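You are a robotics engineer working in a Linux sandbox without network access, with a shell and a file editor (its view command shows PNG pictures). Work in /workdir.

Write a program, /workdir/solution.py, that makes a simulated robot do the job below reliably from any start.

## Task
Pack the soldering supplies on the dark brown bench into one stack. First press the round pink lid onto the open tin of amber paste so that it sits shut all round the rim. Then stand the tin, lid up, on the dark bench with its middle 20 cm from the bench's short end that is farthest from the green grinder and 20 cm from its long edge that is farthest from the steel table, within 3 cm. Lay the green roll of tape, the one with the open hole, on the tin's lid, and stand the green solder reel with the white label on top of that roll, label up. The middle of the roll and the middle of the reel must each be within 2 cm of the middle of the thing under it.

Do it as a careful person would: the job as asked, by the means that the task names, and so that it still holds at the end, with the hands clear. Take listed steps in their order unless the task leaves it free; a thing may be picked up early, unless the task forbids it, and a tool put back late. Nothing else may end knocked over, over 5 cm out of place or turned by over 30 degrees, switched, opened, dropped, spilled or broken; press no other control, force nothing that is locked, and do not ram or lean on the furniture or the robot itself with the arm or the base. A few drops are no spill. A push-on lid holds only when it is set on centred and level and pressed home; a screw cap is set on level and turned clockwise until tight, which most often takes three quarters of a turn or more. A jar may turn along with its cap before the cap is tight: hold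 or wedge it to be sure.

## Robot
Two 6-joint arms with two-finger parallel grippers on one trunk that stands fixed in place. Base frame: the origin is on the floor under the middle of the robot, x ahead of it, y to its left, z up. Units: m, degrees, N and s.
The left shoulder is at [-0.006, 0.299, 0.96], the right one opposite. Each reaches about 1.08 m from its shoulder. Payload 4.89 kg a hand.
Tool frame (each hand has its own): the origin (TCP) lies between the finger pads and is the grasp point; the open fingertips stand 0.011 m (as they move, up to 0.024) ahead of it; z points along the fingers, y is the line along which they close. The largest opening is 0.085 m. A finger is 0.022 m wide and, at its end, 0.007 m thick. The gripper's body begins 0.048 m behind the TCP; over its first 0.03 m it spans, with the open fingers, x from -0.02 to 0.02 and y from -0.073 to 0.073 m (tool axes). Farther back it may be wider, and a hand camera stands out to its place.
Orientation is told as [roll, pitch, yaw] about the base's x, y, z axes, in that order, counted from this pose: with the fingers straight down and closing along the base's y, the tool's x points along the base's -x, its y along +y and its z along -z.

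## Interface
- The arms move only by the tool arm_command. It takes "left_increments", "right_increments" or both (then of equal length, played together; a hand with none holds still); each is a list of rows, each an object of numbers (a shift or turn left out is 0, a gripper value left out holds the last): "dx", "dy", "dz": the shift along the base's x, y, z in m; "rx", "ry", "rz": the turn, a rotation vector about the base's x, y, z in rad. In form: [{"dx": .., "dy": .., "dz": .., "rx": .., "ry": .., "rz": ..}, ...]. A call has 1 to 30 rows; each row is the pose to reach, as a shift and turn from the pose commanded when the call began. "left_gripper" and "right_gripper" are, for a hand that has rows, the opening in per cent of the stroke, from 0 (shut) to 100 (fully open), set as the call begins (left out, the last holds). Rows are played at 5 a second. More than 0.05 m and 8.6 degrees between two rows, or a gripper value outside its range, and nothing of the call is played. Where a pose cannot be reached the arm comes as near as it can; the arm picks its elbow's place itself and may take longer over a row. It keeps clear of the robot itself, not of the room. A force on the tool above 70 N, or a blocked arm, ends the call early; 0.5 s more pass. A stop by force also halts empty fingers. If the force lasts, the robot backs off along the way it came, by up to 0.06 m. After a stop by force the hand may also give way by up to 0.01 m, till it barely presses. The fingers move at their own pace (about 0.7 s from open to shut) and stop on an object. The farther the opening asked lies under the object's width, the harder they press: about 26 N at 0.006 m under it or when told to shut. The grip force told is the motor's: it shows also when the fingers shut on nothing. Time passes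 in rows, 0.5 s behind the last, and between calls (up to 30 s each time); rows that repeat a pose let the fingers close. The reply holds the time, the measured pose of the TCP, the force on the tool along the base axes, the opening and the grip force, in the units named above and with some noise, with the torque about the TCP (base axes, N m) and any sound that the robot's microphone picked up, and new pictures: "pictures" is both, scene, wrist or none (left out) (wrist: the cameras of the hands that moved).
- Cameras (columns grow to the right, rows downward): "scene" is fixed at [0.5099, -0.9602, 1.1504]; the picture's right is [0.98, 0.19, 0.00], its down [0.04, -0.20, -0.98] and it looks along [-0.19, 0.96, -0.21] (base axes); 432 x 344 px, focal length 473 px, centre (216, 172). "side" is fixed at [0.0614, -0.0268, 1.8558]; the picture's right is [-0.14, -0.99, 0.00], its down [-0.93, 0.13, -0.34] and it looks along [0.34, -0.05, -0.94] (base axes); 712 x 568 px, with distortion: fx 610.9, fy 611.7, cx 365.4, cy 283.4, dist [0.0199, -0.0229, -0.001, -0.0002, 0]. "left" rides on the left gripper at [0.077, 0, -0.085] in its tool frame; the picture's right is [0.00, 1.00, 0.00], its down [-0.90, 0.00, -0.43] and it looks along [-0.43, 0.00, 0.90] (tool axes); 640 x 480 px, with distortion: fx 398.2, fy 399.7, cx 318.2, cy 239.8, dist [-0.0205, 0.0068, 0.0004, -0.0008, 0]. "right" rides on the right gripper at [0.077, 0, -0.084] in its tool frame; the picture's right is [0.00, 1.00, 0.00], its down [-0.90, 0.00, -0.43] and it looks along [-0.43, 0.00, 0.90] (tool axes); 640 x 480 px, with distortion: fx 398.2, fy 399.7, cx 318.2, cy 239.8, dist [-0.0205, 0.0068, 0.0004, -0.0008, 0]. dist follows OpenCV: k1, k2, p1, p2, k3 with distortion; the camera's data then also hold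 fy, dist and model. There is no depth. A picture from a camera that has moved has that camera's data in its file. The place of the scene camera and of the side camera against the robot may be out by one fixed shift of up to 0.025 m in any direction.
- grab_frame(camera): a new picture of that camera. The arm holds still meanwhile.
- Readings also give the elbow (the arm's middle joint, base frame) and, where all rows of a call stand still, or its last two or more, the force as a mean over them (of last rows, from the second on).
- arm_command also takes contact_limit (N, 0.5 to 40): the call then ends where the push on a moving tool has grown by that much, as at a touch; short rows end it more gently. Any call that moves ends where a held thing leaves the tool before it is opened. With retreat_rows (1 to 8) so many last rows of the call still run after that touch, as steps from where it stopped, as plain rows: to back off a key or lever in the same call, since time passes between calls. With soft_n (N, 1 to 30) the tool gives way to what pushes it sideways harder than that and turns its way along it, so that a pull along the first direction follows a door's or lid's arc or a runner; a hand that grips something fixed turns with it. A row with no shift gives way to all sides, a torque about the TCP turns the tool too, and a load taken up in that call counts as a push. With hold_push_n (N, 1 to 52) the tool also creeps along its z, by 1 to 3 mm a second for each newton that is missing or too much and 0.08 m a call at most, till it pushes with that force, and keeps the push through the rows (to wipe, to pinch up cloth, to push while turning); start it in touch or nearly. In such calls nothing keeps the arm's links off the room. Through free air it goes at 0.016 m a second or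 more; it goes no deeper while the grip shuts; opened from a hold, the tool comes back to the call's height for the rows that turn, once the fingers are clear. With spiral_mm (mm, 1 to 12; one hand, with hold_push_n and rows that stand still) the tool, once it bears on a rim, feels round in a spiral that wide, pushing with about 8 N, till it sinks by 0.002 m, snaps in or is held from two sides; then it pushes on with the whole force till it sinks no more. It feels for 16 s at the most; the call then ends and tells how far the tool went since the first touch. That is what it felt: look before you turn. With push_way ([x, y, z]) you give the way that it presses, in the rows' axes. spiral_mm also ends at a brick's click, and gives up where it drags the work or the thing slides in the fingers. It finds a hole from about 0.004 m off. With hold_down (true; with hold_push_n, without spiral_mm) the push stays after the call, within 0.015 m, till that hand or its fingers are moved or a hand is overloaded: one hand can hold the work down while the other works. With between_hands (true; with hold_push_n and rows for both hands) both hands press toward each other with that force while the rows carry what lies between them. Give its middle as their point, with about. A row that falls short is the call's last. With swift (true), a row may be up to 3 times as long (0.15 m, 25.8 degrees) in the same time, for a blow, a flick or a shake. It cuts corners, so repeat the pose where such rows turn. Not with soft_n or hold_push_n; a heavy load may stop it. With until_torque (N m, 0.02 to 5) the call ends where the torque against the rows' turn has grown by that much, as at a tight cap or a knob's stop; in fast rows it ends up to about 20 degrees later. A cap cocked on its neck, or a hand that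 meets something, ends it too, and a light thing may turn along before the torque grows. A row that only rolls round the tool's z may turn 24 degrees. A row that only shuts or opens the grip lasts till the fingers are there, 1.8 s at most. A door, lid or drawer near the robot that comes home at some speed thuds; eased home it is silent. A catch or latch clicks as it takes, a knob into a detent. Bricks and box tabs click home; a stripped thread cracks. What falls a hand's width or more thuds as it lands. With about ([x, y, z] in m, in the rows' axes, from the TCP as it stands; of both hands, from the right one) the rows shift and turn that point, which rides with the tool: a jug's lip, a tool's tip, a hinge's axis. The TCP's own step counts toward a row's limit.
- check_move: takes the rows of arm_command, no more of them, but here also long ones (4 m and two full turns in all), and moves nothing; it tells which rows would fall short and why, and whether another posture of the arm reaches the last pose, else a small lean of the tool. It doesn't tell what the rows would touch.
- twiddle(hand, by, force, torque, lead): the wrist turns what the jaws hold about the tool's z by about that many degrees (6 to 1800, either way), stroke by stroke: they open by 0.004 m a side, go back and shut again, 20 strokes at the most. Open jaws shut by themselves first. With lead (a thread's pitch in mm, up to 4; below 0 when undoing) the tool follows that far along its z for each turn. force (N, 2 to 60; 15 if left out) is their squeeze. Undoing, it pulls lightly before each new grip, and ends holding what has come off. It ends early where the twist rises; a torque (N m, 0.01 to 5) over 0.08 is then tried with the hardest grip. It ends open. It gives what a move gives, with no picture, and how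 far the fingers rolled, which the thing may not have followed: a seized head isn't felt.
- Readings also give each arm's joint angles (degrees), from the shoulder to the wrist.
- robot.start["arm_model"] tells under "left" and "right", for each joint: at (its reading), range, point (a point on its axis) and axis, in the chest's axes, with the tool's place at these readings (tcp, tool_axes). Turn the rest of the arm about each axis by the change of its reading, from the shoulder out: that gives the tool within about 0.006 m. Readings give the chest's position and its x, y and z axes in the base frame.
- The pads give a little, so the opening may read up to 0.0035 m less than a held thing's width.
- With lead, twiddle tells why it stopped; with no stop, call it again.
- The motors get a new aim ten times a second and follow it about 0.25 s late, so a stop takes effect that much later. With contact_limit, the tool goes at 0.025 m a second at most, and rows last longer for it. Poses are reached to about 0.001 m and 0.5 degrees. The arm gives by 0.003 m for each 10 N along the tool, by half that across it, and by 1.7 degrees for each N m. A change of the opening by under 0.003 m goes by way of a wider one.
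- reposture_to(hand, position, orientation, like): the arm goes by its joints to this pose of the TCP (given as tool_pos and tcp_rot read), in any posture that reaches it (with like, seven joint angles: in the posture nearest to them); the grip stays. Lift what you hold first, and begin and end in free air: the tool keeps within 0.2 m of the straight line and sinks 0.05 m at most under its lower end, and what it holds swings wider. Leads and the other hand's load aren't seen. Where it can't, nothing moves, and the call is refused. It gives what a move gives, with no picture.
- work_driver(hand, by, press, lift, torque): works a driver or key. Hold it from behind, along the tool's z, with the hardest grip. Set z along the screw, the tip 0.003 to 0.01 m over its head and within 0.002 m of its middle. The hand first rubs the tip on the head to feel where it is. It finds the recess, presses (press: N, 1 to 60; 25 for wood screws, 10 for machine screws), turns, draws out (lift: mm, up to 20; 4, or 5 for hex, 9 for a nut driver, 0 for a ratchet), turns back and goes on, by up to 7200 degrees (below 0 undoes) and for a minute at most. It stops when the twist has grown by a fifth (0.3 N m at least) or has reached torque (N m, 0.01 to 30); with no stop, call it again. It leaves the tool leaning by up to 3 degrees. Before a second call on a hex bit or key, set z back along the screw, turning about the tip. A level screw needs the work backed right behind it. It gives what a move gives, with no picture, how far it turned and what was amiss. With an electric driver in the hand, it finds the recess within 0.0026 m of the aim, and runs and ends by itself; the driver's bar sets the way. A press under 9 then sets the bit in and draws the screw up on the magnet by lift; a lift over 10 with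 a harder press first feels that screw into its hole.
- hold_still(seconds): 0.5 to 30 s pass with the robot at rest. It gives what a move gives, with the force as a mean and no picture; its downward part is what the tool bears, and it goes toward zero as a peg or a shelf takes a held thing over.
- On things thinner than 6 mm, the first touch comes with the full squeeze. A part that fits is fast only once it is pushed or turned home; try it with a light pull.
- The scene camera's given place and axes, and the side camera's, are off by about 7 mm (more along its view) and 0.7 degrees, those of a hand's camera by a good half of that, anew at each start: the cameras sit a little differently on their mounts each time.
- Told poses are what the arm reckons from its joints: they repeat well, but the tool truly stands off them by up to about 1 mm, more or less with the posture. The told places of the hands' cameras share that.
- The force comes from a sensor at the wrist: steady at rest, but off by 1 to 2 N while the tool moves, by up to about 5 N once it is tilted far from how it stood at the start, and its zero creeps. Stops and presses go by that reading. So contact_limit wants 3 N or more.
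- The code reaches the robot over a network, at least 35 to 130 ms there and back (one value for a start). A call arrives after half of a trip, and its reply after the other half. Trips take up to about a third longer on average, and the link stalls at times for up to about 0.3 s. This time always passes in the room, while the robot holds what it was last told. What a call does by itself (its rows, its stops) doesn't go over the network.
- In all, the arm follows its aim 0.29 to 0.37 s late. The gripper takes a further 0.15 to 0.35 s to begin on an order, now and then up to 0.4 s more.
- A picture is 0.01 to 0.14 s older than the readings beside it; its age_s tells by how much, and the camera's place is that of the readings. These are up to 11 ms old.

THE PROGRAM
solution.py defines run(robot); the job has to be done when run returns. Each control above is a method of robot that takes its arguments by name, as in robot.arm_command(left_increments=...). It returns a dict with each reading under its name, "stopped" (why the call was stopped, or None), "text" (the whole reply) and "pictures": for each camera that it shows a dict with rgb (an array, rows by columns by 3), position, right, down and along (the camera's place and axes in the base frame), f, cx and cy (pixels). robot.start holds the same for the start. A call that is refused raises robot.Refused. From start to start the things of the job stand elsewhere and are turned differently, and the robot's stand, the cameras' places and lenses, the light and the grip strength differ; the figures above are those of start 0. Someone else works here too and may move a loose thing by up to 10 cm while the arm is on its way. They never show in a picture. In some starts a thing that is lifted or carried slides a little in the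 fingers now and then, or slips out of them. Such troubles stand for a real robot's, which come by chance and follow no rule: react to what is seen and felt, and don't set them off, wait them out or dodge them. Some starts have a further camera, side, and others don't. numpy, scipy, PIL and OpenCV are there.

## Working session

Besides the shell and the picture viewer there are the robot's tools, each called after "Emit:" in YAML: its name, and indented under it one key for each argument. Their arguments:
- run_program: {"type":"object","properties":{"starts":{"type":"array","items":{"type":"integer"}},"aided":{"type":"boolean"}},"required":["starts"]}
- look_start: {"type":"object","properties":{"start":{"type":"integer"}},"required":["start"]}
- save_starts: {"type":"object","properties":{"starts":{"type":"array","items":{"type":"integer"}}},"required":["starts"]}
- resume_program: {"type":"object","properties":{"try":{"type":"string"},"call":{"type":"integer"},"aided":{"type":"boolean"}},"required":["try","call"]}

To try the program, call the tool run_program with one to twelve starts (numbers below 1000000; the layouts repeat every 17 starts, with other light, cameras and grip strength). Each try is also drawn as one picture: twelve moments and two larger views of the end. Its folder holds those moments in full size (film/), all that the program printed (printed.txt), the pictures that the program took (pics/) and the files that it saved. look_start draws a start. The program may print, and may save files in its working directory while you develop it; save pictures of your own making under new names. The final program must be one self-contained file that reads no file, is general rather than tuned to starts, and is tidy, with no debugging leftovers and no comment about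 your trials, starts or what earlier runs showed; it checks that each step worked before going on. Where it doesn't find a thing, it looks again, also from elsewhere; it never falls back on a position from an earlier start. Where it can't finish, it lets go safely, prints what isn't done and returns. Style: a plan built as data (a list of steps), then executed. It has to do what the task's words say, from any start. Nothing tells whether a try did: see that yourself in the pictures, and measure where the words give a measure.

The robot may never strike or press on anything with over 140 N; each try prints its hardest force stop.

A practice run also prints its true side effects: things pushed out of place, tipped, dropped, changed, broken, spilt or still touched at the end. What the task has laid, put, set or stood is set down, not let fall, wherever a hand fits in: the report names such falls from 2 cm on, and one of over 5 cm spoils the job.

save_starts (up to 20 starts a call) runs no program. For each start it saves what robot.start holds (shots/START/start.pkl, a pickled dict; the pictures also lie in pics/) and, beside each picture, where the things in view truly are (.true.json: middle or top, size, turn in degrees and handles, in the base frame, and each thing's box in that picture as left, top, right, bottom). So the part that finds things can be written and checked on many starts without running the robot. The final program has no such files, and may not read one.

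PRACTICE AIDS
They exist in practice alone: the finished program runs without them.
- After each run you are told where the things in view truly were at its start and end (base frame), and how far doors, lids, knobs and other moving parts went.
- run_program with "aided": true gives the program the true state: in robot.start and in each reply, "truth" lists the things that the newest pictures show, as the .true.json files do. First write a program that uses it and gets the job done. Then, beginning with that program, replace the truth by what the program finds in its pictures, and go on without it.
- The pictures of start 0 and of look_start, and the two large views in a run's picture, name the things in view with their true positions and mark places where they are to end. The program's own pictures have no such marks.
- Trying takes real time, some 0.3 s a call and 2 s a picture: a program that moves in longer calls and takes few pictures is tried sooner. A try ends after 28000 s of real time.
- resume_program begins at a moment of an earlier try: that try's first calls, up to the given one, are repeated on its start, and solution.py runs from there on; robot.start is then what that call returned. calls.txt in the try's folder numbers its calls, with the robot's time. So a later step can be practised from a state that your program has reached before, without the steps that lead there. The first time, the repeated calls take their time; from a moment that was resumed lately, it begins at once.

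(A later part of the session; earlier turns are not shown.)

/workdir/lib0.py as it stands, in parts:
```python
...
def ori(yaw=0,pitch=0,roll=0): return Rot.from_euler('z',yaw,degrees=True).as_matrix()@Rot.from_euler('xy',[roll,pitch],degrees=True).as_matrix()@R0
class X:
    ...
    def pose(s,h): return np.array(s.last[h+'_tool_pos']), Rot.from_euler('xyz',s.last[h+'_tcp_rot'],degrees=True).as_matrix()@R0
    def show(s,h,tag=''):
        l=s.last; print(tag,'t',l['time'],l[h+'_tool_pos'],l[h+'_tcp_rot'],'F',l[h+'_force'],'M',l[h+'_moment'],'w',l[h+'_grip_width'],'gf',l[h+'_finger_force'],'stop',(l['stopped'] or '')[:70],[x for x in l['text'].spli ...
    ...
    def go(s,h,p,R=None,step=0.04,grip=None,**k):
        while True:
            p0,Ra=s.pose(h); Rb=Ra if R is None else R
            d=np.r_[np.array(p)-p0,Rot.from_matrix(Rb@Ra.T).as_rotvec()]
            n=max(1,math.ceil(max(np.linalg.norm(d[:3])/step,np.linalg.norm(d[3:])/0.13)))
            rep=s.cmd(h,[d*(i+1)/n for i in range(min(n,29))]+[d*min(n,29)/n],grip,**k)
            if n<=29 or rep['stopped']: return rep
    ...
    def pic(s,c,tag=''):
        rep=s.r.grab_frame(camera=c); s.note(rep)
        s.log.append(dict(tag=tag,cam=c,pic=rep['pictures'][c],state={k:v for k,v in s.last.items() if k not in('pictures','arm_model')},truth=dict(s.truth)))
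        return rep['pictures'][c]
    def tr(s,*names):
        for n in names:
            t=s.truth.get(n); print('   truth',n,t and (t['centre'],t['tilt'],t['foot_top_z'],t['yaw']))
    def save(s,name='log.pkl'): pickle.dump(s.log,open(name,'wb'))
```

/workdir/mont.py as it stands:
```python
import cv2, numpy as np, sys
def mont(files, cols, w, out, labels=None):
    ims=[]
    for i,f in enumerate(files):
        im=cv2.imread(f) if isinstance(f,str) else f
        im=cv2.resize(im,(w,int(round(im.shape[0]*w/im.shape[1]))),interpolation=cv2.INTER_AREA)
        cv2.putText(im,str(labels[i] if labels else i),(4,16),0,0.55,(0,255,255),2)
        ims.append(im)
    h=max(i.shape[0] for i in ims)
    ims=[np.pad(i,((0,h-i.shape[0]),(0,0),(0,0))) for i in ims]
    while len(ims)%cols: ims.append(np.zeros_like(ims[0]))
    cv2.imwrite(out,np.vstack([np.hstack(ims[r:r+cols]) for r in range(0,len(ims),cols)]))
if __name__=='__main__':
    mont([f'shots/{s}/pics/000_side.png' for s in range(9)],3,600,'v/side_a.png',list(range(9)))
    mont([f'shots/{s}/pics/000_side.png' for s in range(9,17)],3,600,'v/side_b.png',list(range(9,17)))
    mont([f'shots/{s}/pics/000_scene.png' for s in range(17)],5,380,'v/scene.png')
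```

Emit:
resume_program:
  try: "002_start0"
  call: 23
  aided: true

```text
start 0: the program ran to its end; ended at 178 s after 101 calls; force stops 0; side effects: none; picture: runs/008_start0/film.png
truly, at the start (base frame, m): flux tin middle [0.423, -0.229, 0.85], turned 147.0 degrees; side bench top [0.4, -0.02, 0.84], turned 90.0 degrees; insulating tape middle [0.262, -0.266, 0.849], turned 57.0 degrees; flux tin lid middle [0.3, -0.03, 0.842], turned 90.0 degrees; solder reel middle [0.443, 0.195, 0.856], turned 90.0 degrees; tape measure middle [0.3, 0.15, 0.873], turned 90.0 degrees; power supply cord middle [0.587, 0.227, 0.852]; power supply plug middle [0.67, -0.15, 0.88], turned -180.0 degrees; soldering station plug middle [0.81, -0.15, 0.88], turned 180.0 degrees
truly, at the end (base frame, m): flux tin middle [0.424, -0.228, 0.85], turned 147.0 degrees; insulating tape middle [0.262, -0.266, 0.849], turned 57.0 degrees; flux tin lid middle [0.427, -0.229, 0.862], turned 95.0 degrees; solder reel middle [0.443, 0.195, 0.856], turned 90.0 degrees; power supply plug middle [0.67, -0.15, 0.88], turned -180.0 degrees; soldering station plug middle [0.81, -0.15, 0.88], turned 180.0 degrees; power supply switch middle [0.516, 0.727, 0.898], turned to 12.0 degrees (shut -12.0, open 12.0); tape measure middle [0.3, 0.15, 0.873], turned 90.0 degrees; power supply middle [0.534, 0.685, 0.872], turned 90.0 degrees; dimmer knob middle [0.518, 0.765, 0.902], turned to 270.0 degrees (shut 0.0, open 270.0)
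truly, parts that move: power supply switch turns from -12 (shut) to 12 (open) degrees: 12 at the start, 12 to 12 on the way, 12 at the end; dimmer knob turns from 0 (shut) to 270 (open) degrees: 270 at the start, 270 to 270 on the way, 270 at the end
h flux tin lid ([0.429, -0.229, 0.862], 0, [0.86, 0.864], 95.0)
   truth flux tin ([0.424, -0.229, 0.85], 0, [0.84, 0.86], 147.0)
OFFSET 0.003
   truth flux tin lid ([0.429, -0.229, 0.862], 0, [0.86, 0.864], 95.0)
   truth flux tin ([0.424, -0.229, 0.85], 0, [0.84, 0.86], 147.0)
grip t 130.3 [0.4291, -0.2292, 0.8701] [-0.1, 0.1, 0.2] F [0.6, -0.3, 1.0] M [0.02, 0.06, 0.01] w 0.0791 gf 25.1 stop  []
touch t 135.3 [0.4272, -0.2296, 0.8701] [0.0, -0.4, 0.2] F [0.3, -0.4, 0.9] M [0.06, 0.04, 0.0] w 0.0791 gf 25.3 stop stopped in row 10 (right hand): the force on the tool changed by as mu []
   truth flux tin lid ([0.427, -0.23, 0.862], 0, [0.86, 0.864], 95.0)
   truth flux tin ([0.424, -0.229, 0.85], 0, [0.84, 0.86], 147.0)
ftouch t 144.2 [0.4269, -0.229, 0.8877] [-0.1, 0.1, 0.2] F [1.0, -0.2, 0.6] M [0.02, 0.16, 0.0] w 0.0 gf 16.1 stop stopped in row 10 (right hand): the force on the tool changed by as mu []
press t 146.9 [0.4274, -0.2293, 0.8871] [0.1, -0.1, 0.2] F [-5.6, 0.9, 28.7] M [-0.02, 0.14, 0.0] w 0.0 gf 15.7 stop  []
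   truth flux tin lid ([0.428, -0.23, 0.862], 0, [0.86, 0.864], 95.0)
   truth flux tin ([0.425, -0.229, 0.85], 0, [0.84, 0.86], 147.0)
   truth flux tin lid ([0.428, -0.23, 0.862], 0, [0.86, 0.864], 95.0)
   truth flux tin ([0.425, -0.229, 0.85], 0, [0.84, 0.86], 147.0)
OFFSET 0.002
   truth flux tin lid ([0.428, -0.23, 0.862], 0, [0.86, 0.864], 95.0)
   truth flux tin ([0.425, -0.229, 0.85], 0, [0.84, 0.86], 147.0)
grip t 158.0 [0.428, -0.2297, 0.8703] [0.0, -0.1, 0.2] F [0.4, -1.1, 0.7] M [0.18, 0.07, -0.01] w 0.0791 gf 25.8 stop  []
touch t 162.9 [0.4271, -0.2291, 0.87] [0.0, -0.1, 0.2] F [0.0, -0.6, 1.2] M [0.1, -0.02, 0.02] w 0.0791 gf 25.1 stop stopped in row 9 (right hand): the force on the tool changed by as muc []
   truth flux tin lid ([0.427, -0.229, 0.862], 0, [0.86, 0.864], 95.0)
   truth flux tin ([0.424, -0.228, 0.85], 0, [0.84, 0.86], 147.0)
ftouch t 171.7 [0.4274, -0.2286, 0.8876] [0.0, -0.1, -0.3] F [0.8, -0.8, 0.8] M [0.11, 0.13, 0.01] w 0.0 gf 16.3 stop stopped in row 10 (right hand): the force on the tool changed by as mu []
press t 174.4 [0.4279, -0.2285, 0.887] [0.0, -0.3, -0.3] F [-2.8, -1.6, 29.1] M [0.04, 0.18, -0.01] w 0.0 gf 16.7 stop  []
   truth flux tin lid ([0.427, -0.229, 0.862], 0, [0.86, 0.864], 95.0)
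   truth flux tin ([0.424, -0.228, 0.85], 0, [0.84, 0.86], 147.0)
   truth flux tin lid ([0.427, -0.229, 0.862], 0, [0.86, 0.864], 95.0)
   truth flux tin ([0.424, -0.228, 0.85], 0, [0.84, 0.86], 147.0)
```

```bash
cd /workdir; cat $(ls -d runs/* | tail -1)/printed.txt | cut -c1-200 | head -70
```

```text
OFFSET 0.008
   truth flux tin lid ([0.3, -0.03, 0.842], 0, [0.84, 0.844], 90.0)
   truth flux tin ([0.423, -0.229, 0.85], 0, [0.84, 0.86], 147.0)
grip t 45.0 [0.3002, -0.0301, 0.8535] [0.0, -0.1, -0.1] F [0.2, -0.2, 4.2] M [-0.08, 0.08, -0.01] w 0.0794 gf 25.7 stop  []
touch t 52.5 [0.4308, -0.2287, 0.874] [0.2, -0.1, 0.4] F [-0.5, -0.6, 0.6] M [0.08, -0.08, 0.02] w 0.0791 gf 25.8 stop stopped in row 9 (right hand): the force on the tool changed by as muc []
   truth flux tin lid ([0.43, -0.229, 0.862], 0, [0.86, 0.864], 96.0)
   truth flux tin ([0.423, -0.229, 0.85], 0, [0.84, 0.86], 147.0)
ftouch t 61.0 [0.4312, -0.2296, 0.8878] [0.2, -0.1, -0.1] F [0.2, -0.2, 1.0] M [0.03, 0.05, 0.02] w 0.0 gf 16.0 stop stopped in row 9 (right hand): the force on the tool changed by as muc []
press t 63.7 [0.4322, -0.2292, 0.887] [0.1, -0.1, -0.1] F [-3.2, -1.6, 31.2] M [0.03, 0.21, -0.01] w 0.0 gf 15.7 stop  []
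   truth flux tin lid ([0.431, -0.228, 0.862], 0, [0.86, 0.864], 96.0)
   truth flux tin ([0.423, -0.229, 0.85], 0, [0.84, 0.86], 147.0)
   truth flux tin lid ([0.431, -0.228, 0.862], 0, [0.86, 0.864], 96.0)
   truth flux tin ([0.423, -0.229, 0.85], 0, [0.84, 0.86], 147.0)
OFFSET 0.006
   truth flux tin lid ([0.431, -0.228, 0.862], 0, [0.86, 0.864], 96.0)
   truth flux tin ([0.423, -0.229, 0.85], 0, [0.84, 0.86], 147.0)
grip t 74.8 [0.4315, -0.2278, 0.8704] [-0.1, 0.1, 0.3] F [-0.1, -0.4, 3.9] M [-0.06, 0.01, 0.02] w 0.0791 gf 25.1 stop  []
touch t 79.9 [0.4291, -0.2294, 0.8703] [0.0, -0.4, -0.2] F [0.1, -0.1, 0.8] M [0.05, 0.01, 0.04] w 0.0791 gf 25.5 stop stopped in row 10 (right hand): the force on the tool changed by as mu []
   truth flux tin lid ([0.428, -0.23, 0.862], 0, [0.86, 0.864], 95.0)
   truth flux tin ([0.423, -0.229, 0.85], 0, [0.84, 0.86], 147.0)
ftouch t 88.9 [0.429, -0.2291, 0.8877] [-0.1, 0.1, 0.3] F [0.1, -0.3, 0.8] M [0.05, 0.04, 0.01] w 0.0 gf 16.2 stop stopped in row 10 (right hand): the force on the tool changed by as mu []
press t 91.6 [0.4298, -0.229, 0.8871] [-0.1, -0.2, 0.3] F [-2.8, -1.0, 29.3] M [-0.05, 0.16, 0.0] w 0.0 gf 16.0 stop  []
   truth flux tin lid ([0.429, -0.229, 0.862], 0, [0.86, 0.864], 95.0)
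   truth flux tin ([0.424, -0.229, 0.85], 0, [0.84, 0.86], 147.0)
   truth flux tin lid ([0.429, -0.229, 0.862], 0, [0.86, 0.864], 95.0)
   truth flux tin ([0.424, -0.229, 0.85], 0, [0.84, 0.86], 147.0)
OFFSET 0.0045
   truth flux tin lid ([0.429, -0.229, 0.862], 0, [0.86, 0.864], 95.0)
   truth flux tin ([0.424, -0.229, 0.85], 0, [0.84, 0.86], 147.0)
grip t 102.7 [0.4287, -0.2292, 0.8694] [0.0, -0.2, 0.2] F [0.3, -0.6, 0.7] M [0.09, 0.03, 0.0] w 0.0791 gf 24.9 stop  []
touch t 107.5 [0.4285, -0.2289, 0.8696] [0.1, -0.2, -0.3] F [0.5, -0.5, 1.3] M [0.09, 0.06, -0.01] w 0.0791 gf 25.2 stop stopped in row 9 (right hand): the force on the tool changed by as muc []
   truth flux tin lid ([0.429, -0.229, 0.862], 0, [0.86, 0.864], 95.0)
   truth flux tin ([0.424, -0.229, 0.85], 0, [0.84, 0.86], 147.0)
ftouch t 116.4 [0.4287, -0.229, 0.8876] [0.0, 0.2, 0.2] F [-0.9, -0.4, 0.9] M [0.05, -0.13, 0.01] w 0.0 gf 16.2 stop stopped in row 10 (right hand): the force on the tool changed by as mu []
press t 119.1 [0.4297, -0.2289, 0.8872] [0.0, 0.0, 0.2] F [-4.2, -1.7, 29.5] M [0.04, 0.17, 0.02] w 0.0 gf 16.2 stop  []
   truth flux tin lid ([0.43, -0.229, 0.862], 0, [0.86, 0.864], 95.0)
   truth flux tin ([0.424, -0.229, 0.85], 0, [0.84, 0.86], 147.0)
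   truth flux tin lid ([0.429, -0.229, 0.862], 0, [0.86, 0.864], 95.0)
   truth flux tin ([0.424, -0.229, 0.85], 0, [0.84, 0.86], 147.0)
OFFSET 0.003
   truth flux tin lid ([0.429, -0.229, 0.862], 0, [0.86, 0.864], 95.0)
   truth flux tin ([0.424, -0.229, 0.85], 0, [0.84, 0.86], 147.0)
grip t 130.3 [0.4291, -0.2292, 0.8701] [-0.1, 0.1, 0.2] F [0.6, -0.3, 1.0] M [0.02, 0.06, 0.01] w 0.0791 gf 25.1 stop  []
touch t 135.3 [0.4272, -0.2296, 0.8701] [0.0, -0.4, 0.2] F [0.3, -0.4, 0.9] M [0.06, 0.04, 0.0] w 0.0791 gf 25.3 stop stopped in row 10 (right hand): the force on the tool changed by as mu []
   truth flux tin lid ([0.427, -0.23, 0.862], 0, [0.86, 0.864], 95.0)
   truth flux tin ([0.424, -0.229, 0.85], 0, [0.84, 0.86], 147.0)
ftouch t 144.2 [0.4269, -0.229, 0.8877] [-0.1, 0.1, 0.2] F [1.0, -0.2, 0.6] M [0.02, 0.16, 0.0] w 0.0 gf 16.1 stop stopped in row 10 (right hand): the force on the tool changed by as mu []
press t 146.9 [0.4274, -0.2293, 0.8871] [0.1, -0.1, 0.2] F [-5.6, 0.9, 28.7] M [-0.02, 0.14, 0.0] w 0.0 gf 15.7 stop  []
   truth flux tin lid ([0.428, -0.23, 0.862], 0, [0.86, 0.864], 95.0)
   truth flux tin ([0.425, -0.229, 0.85], 0, [0.84, 0.86], 147.0)
   truth flux tin lid ([0.428, -0.23, 0.862], 0, [0.86, 0.864], 95.0)
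   truth flux tin ([0.425, -0.229, 0.85], 0, [0.84, 0.86], 147.0)
OFFSET 0.002
   truth flux tin lid ([0.428, -0.23, 0.862], 0, [0.86, 0.864], 95.0)
   truth flux tin ([0.425, -0.229, 0.85], 0, [0.84, 0.86], 147.0)
grip t 158.0 [0.428, -0.2297, 0.8703] [0.0, -0.1, 0.2] F [0.4, -1.1, 0.7] M [0.18, 0.07, -0.01] w 0.0791 gf 25.8 stop  []
touch t 162.9 [0.4271, -0.2291, 0.87] [0.0, -0.1, 0.2] F [0.0, -0.6, 1.2] M [0.1, -0.02, 0.02] w 0.0791 gf 25.1 stop stopped in row 9 (right hand): the force on the tool changed by as muc []
   truth flux tin lid ([0.427, -0.229, 0.862], 0, [0.86, 0.864], 95.0)
   truth flux tin ([0.424, -0.228, 0.85], 0, [0.84, 0.86], 147.0)
ftouch t 171.7 [0.4274, -0.2286, 0.8876] [0.0, -0.1, -0.3] F [0.8, -0.8, 0.8] M [0.11, 0.13, 0.01] w 0.0 gf 16.3 stop stopped in row 10 (right hand): the force on the tool changed by as mu []
press t 174.4 [0.4279, -0.2285, 0.887] [0.0, -0.3, -0.3] F [-2.8, -1.6, 29.1] M [0.04, 0.18, -0.01] w 0.0 gf 16.7 stop  []
   truth flux tin lid ([0.427, -0.229, 0.862], 0, [0.86, 0.864], 95.0)
   truth flux tin ([0.424, -0.228, 0.85], 0, [0.84, 0.86], 147.0)
   truth flux tin lid ([0.427, -0.229, 0.862], 0, [0.86, 0.864], 95.0)
   truth flux tin ([0.424, -0.228, 0.85], 0, [0.84, 0.86], 147.0)
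```

```bash
cd /workdir; python3 -c "
from mont import *
import pickle
A=pickle.load(open('runs/003_start0/log.pkl','rb')); B=pickle.load(open('runs/002_start0/log.pkl','rb')); C=pickle.load(open('runs/008_start0/log.pkl','rb'))
def cr(l,x,y,w,h,k): return cv2.resize(l['pic']['rgb'][y:y+h,x:x+w,::-1],None,fx=k,fy=k,interpolation=cv2.INTER_CUBIC)
print([l['tag'] for l in C])
ims=[cr(A[2],160,180,320,260,3),cr(A[2],160,0,320,260,3),cr(B[7],210,130,213,195,4.5),cr(C[1],160,130,320,260,3)]
mont(ims,2,960,'v/a.png')"
```

```text
['find', 'laid0.008', 'pressed', 'after', 'find', 'laid0.006', 'pressed', 'after', 'find', 'laid0.0045', 'pressed', 'after', 'find', 'laid0.003', 'pressed', 'after', 'find', 'laid0.002', 'pressed', 'after']
```

View /workdir/v/a.png

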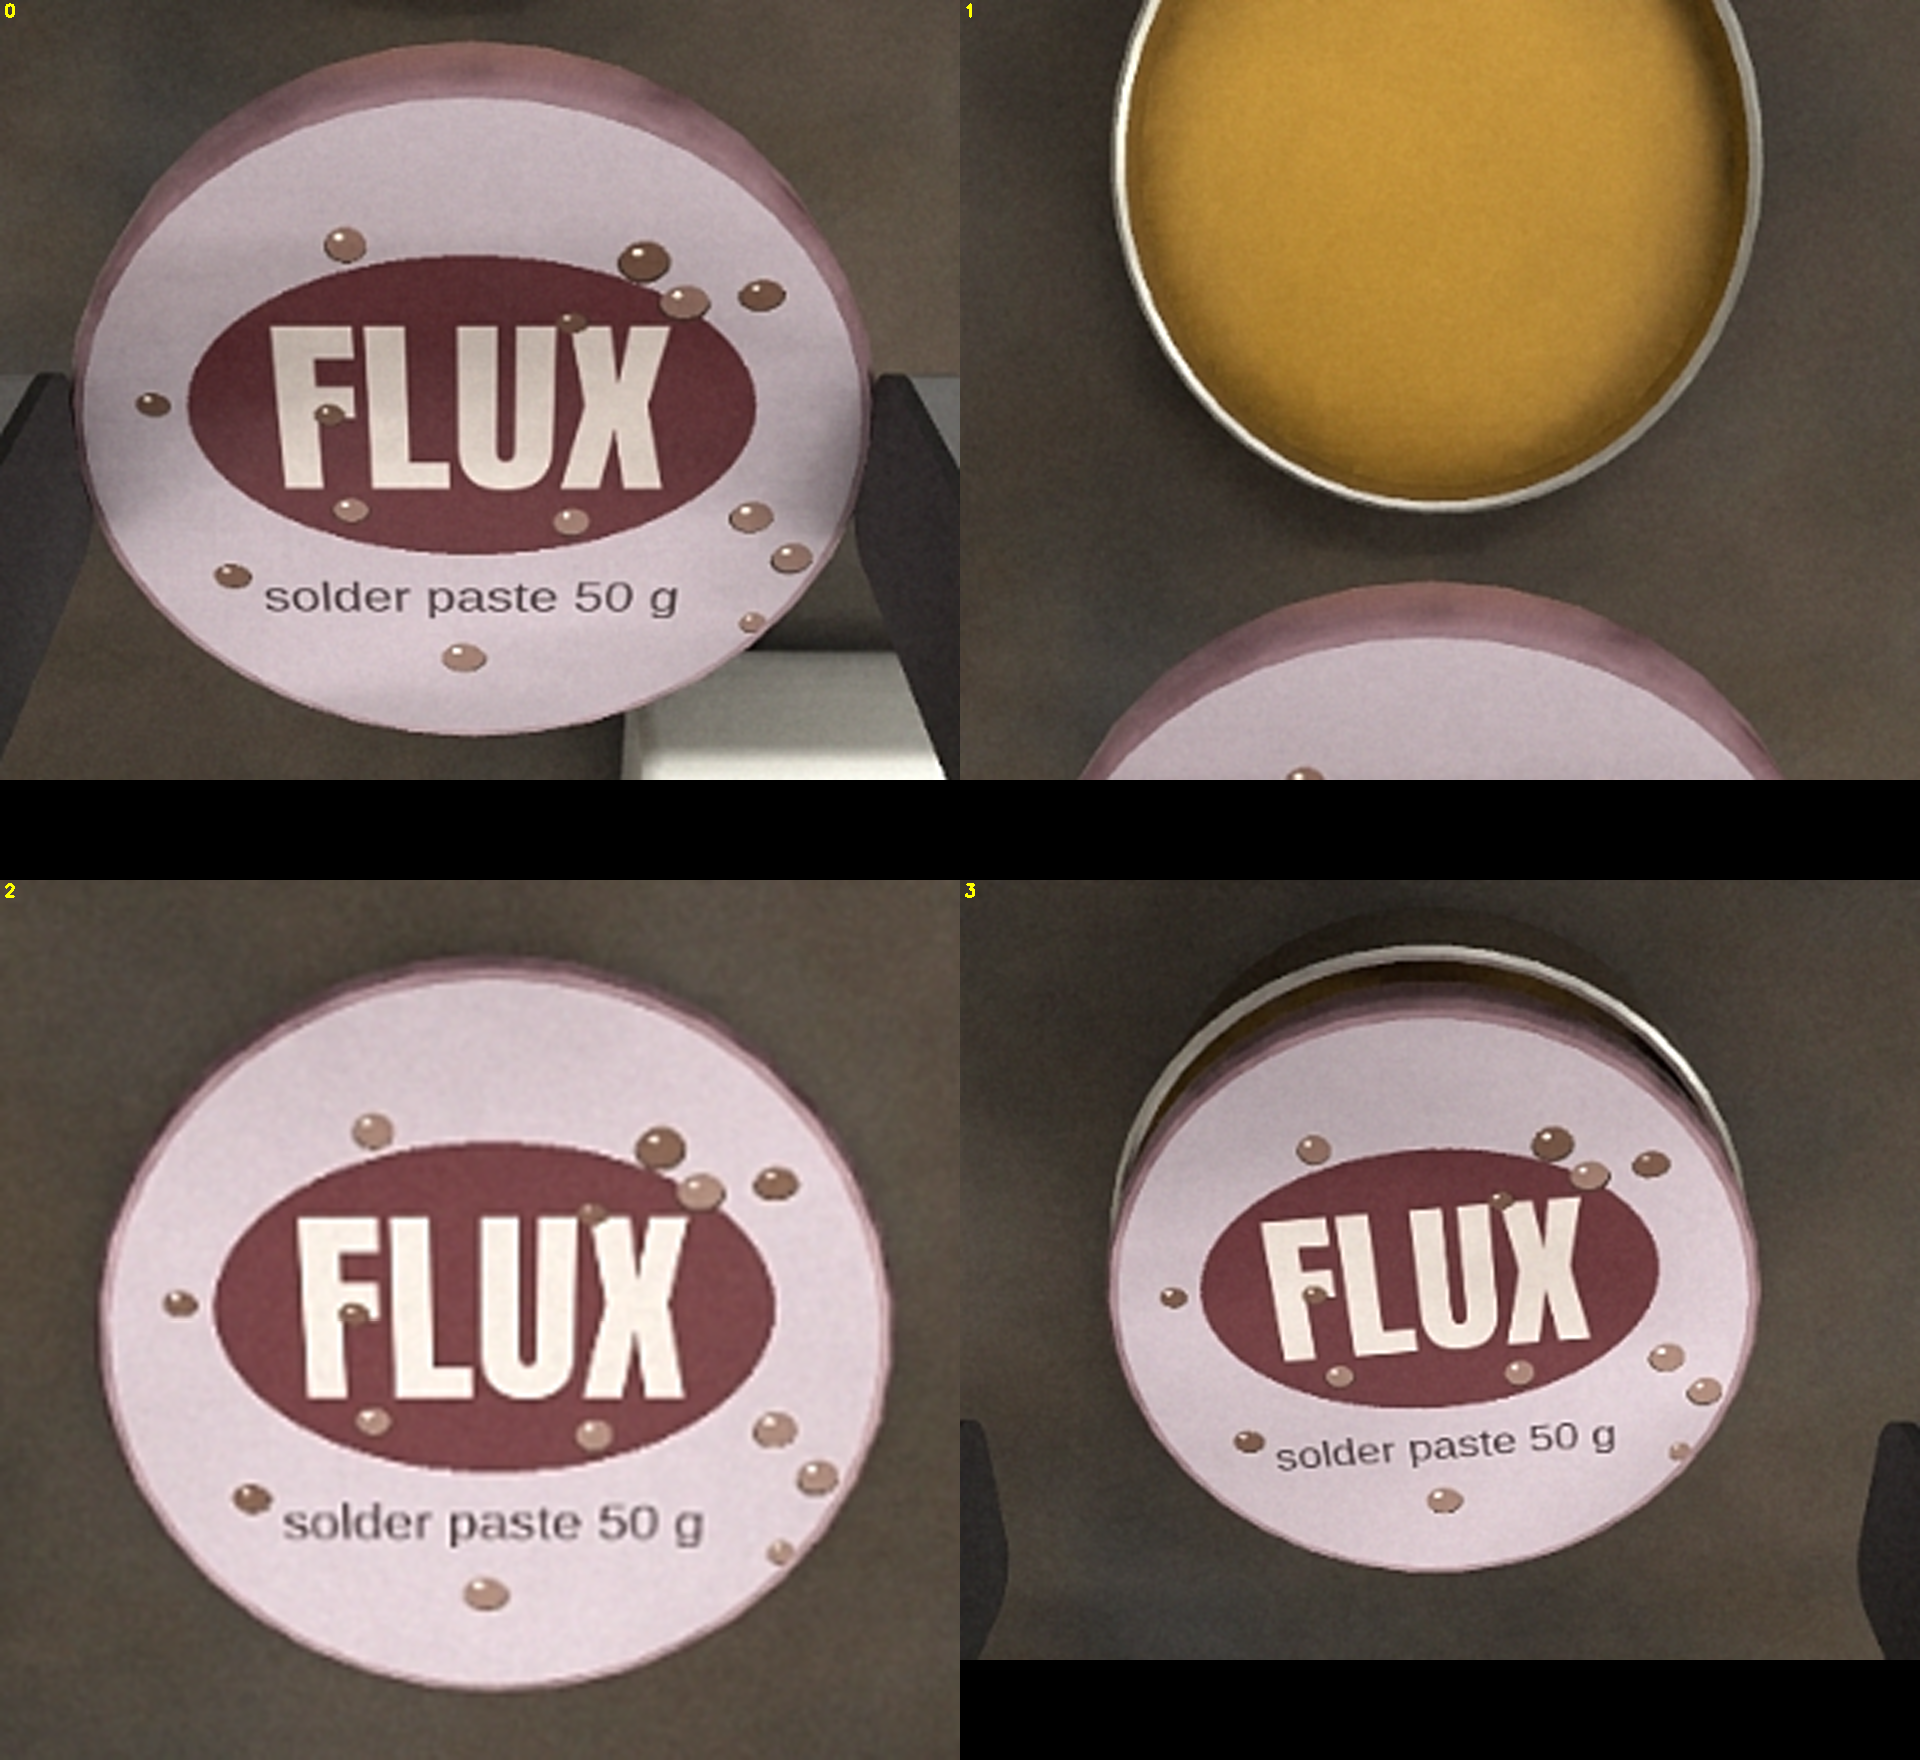

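```bash
cd /workdir; cat > e7.py <<'E'
def view(x,h,c,yaw,up,fwd,side,pitch,tag):
    # put the thing at (fwd, side) in the level hand frame, up below the TCP
    R=ori(yaw,pitch); H=ori(yaw)
    p=np.array(c)-H@np.array([fwd,side,up])
    x.go(h,p,R,step=0.045); x.pic(h,tag)
    if 'out of reach' in x.last['text']: print(tag,'SHORT',np.round(x.pose(h)[0]-p,3))
def run(robot):
    x=X(robot); h='right'
    x.go('left',[0.36,0.66,1.25],ori(0)); print(x.last['left_joint angles'],x.last['left_tool_pos'])
    x.go(h,[0.45,-0.2,1.3],ori(0,25)); x.pic(h,'survey')
    x.go(h,[0.45,0.07,1.27],ori(0,25)); x.pic(h,'survey2'); x.show(h)
    top=lambda n:np.r_[x.truth[n]['centre'][:2],x.truth[n]['foot_top_z'][1]]
    for i,(yaw,up,fwd,side,pitch) in enumerate([(0,0.20,0.02,0,0),(-80,0.18,0.0,0.07,0),(-80,0.09,0.02,0,0),(0,0.10,0.04,0,20),(90,0.09,0.02,0,0),(90,0.18,0.0,-0.07,0)]):
        view(x,h,top('flux tin'),yaw,up,fwd,side,pitch,f'tin{i}'); x.tr('flux tin')
    for n in ('flux tin lid','solder reel','insulating tape'):
        c=top(n)
        if np.hypot(c[0]-0.06,c[1]+0.42)<0.30 or np.hypot(c[0]-0.06,c[1]+0.42)>0.8: print('skip',n); continue
        view(x,h,c,0,0.17,0.0,0,0,n+'0'); x.tr(n)
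        view(x,h,top(n),0,0.10,0.0,0,0,n+'1'); x.tr(n)
    x.save()
E
cat lib0.py e7.py > solution.py
```

```text
(no output)
```

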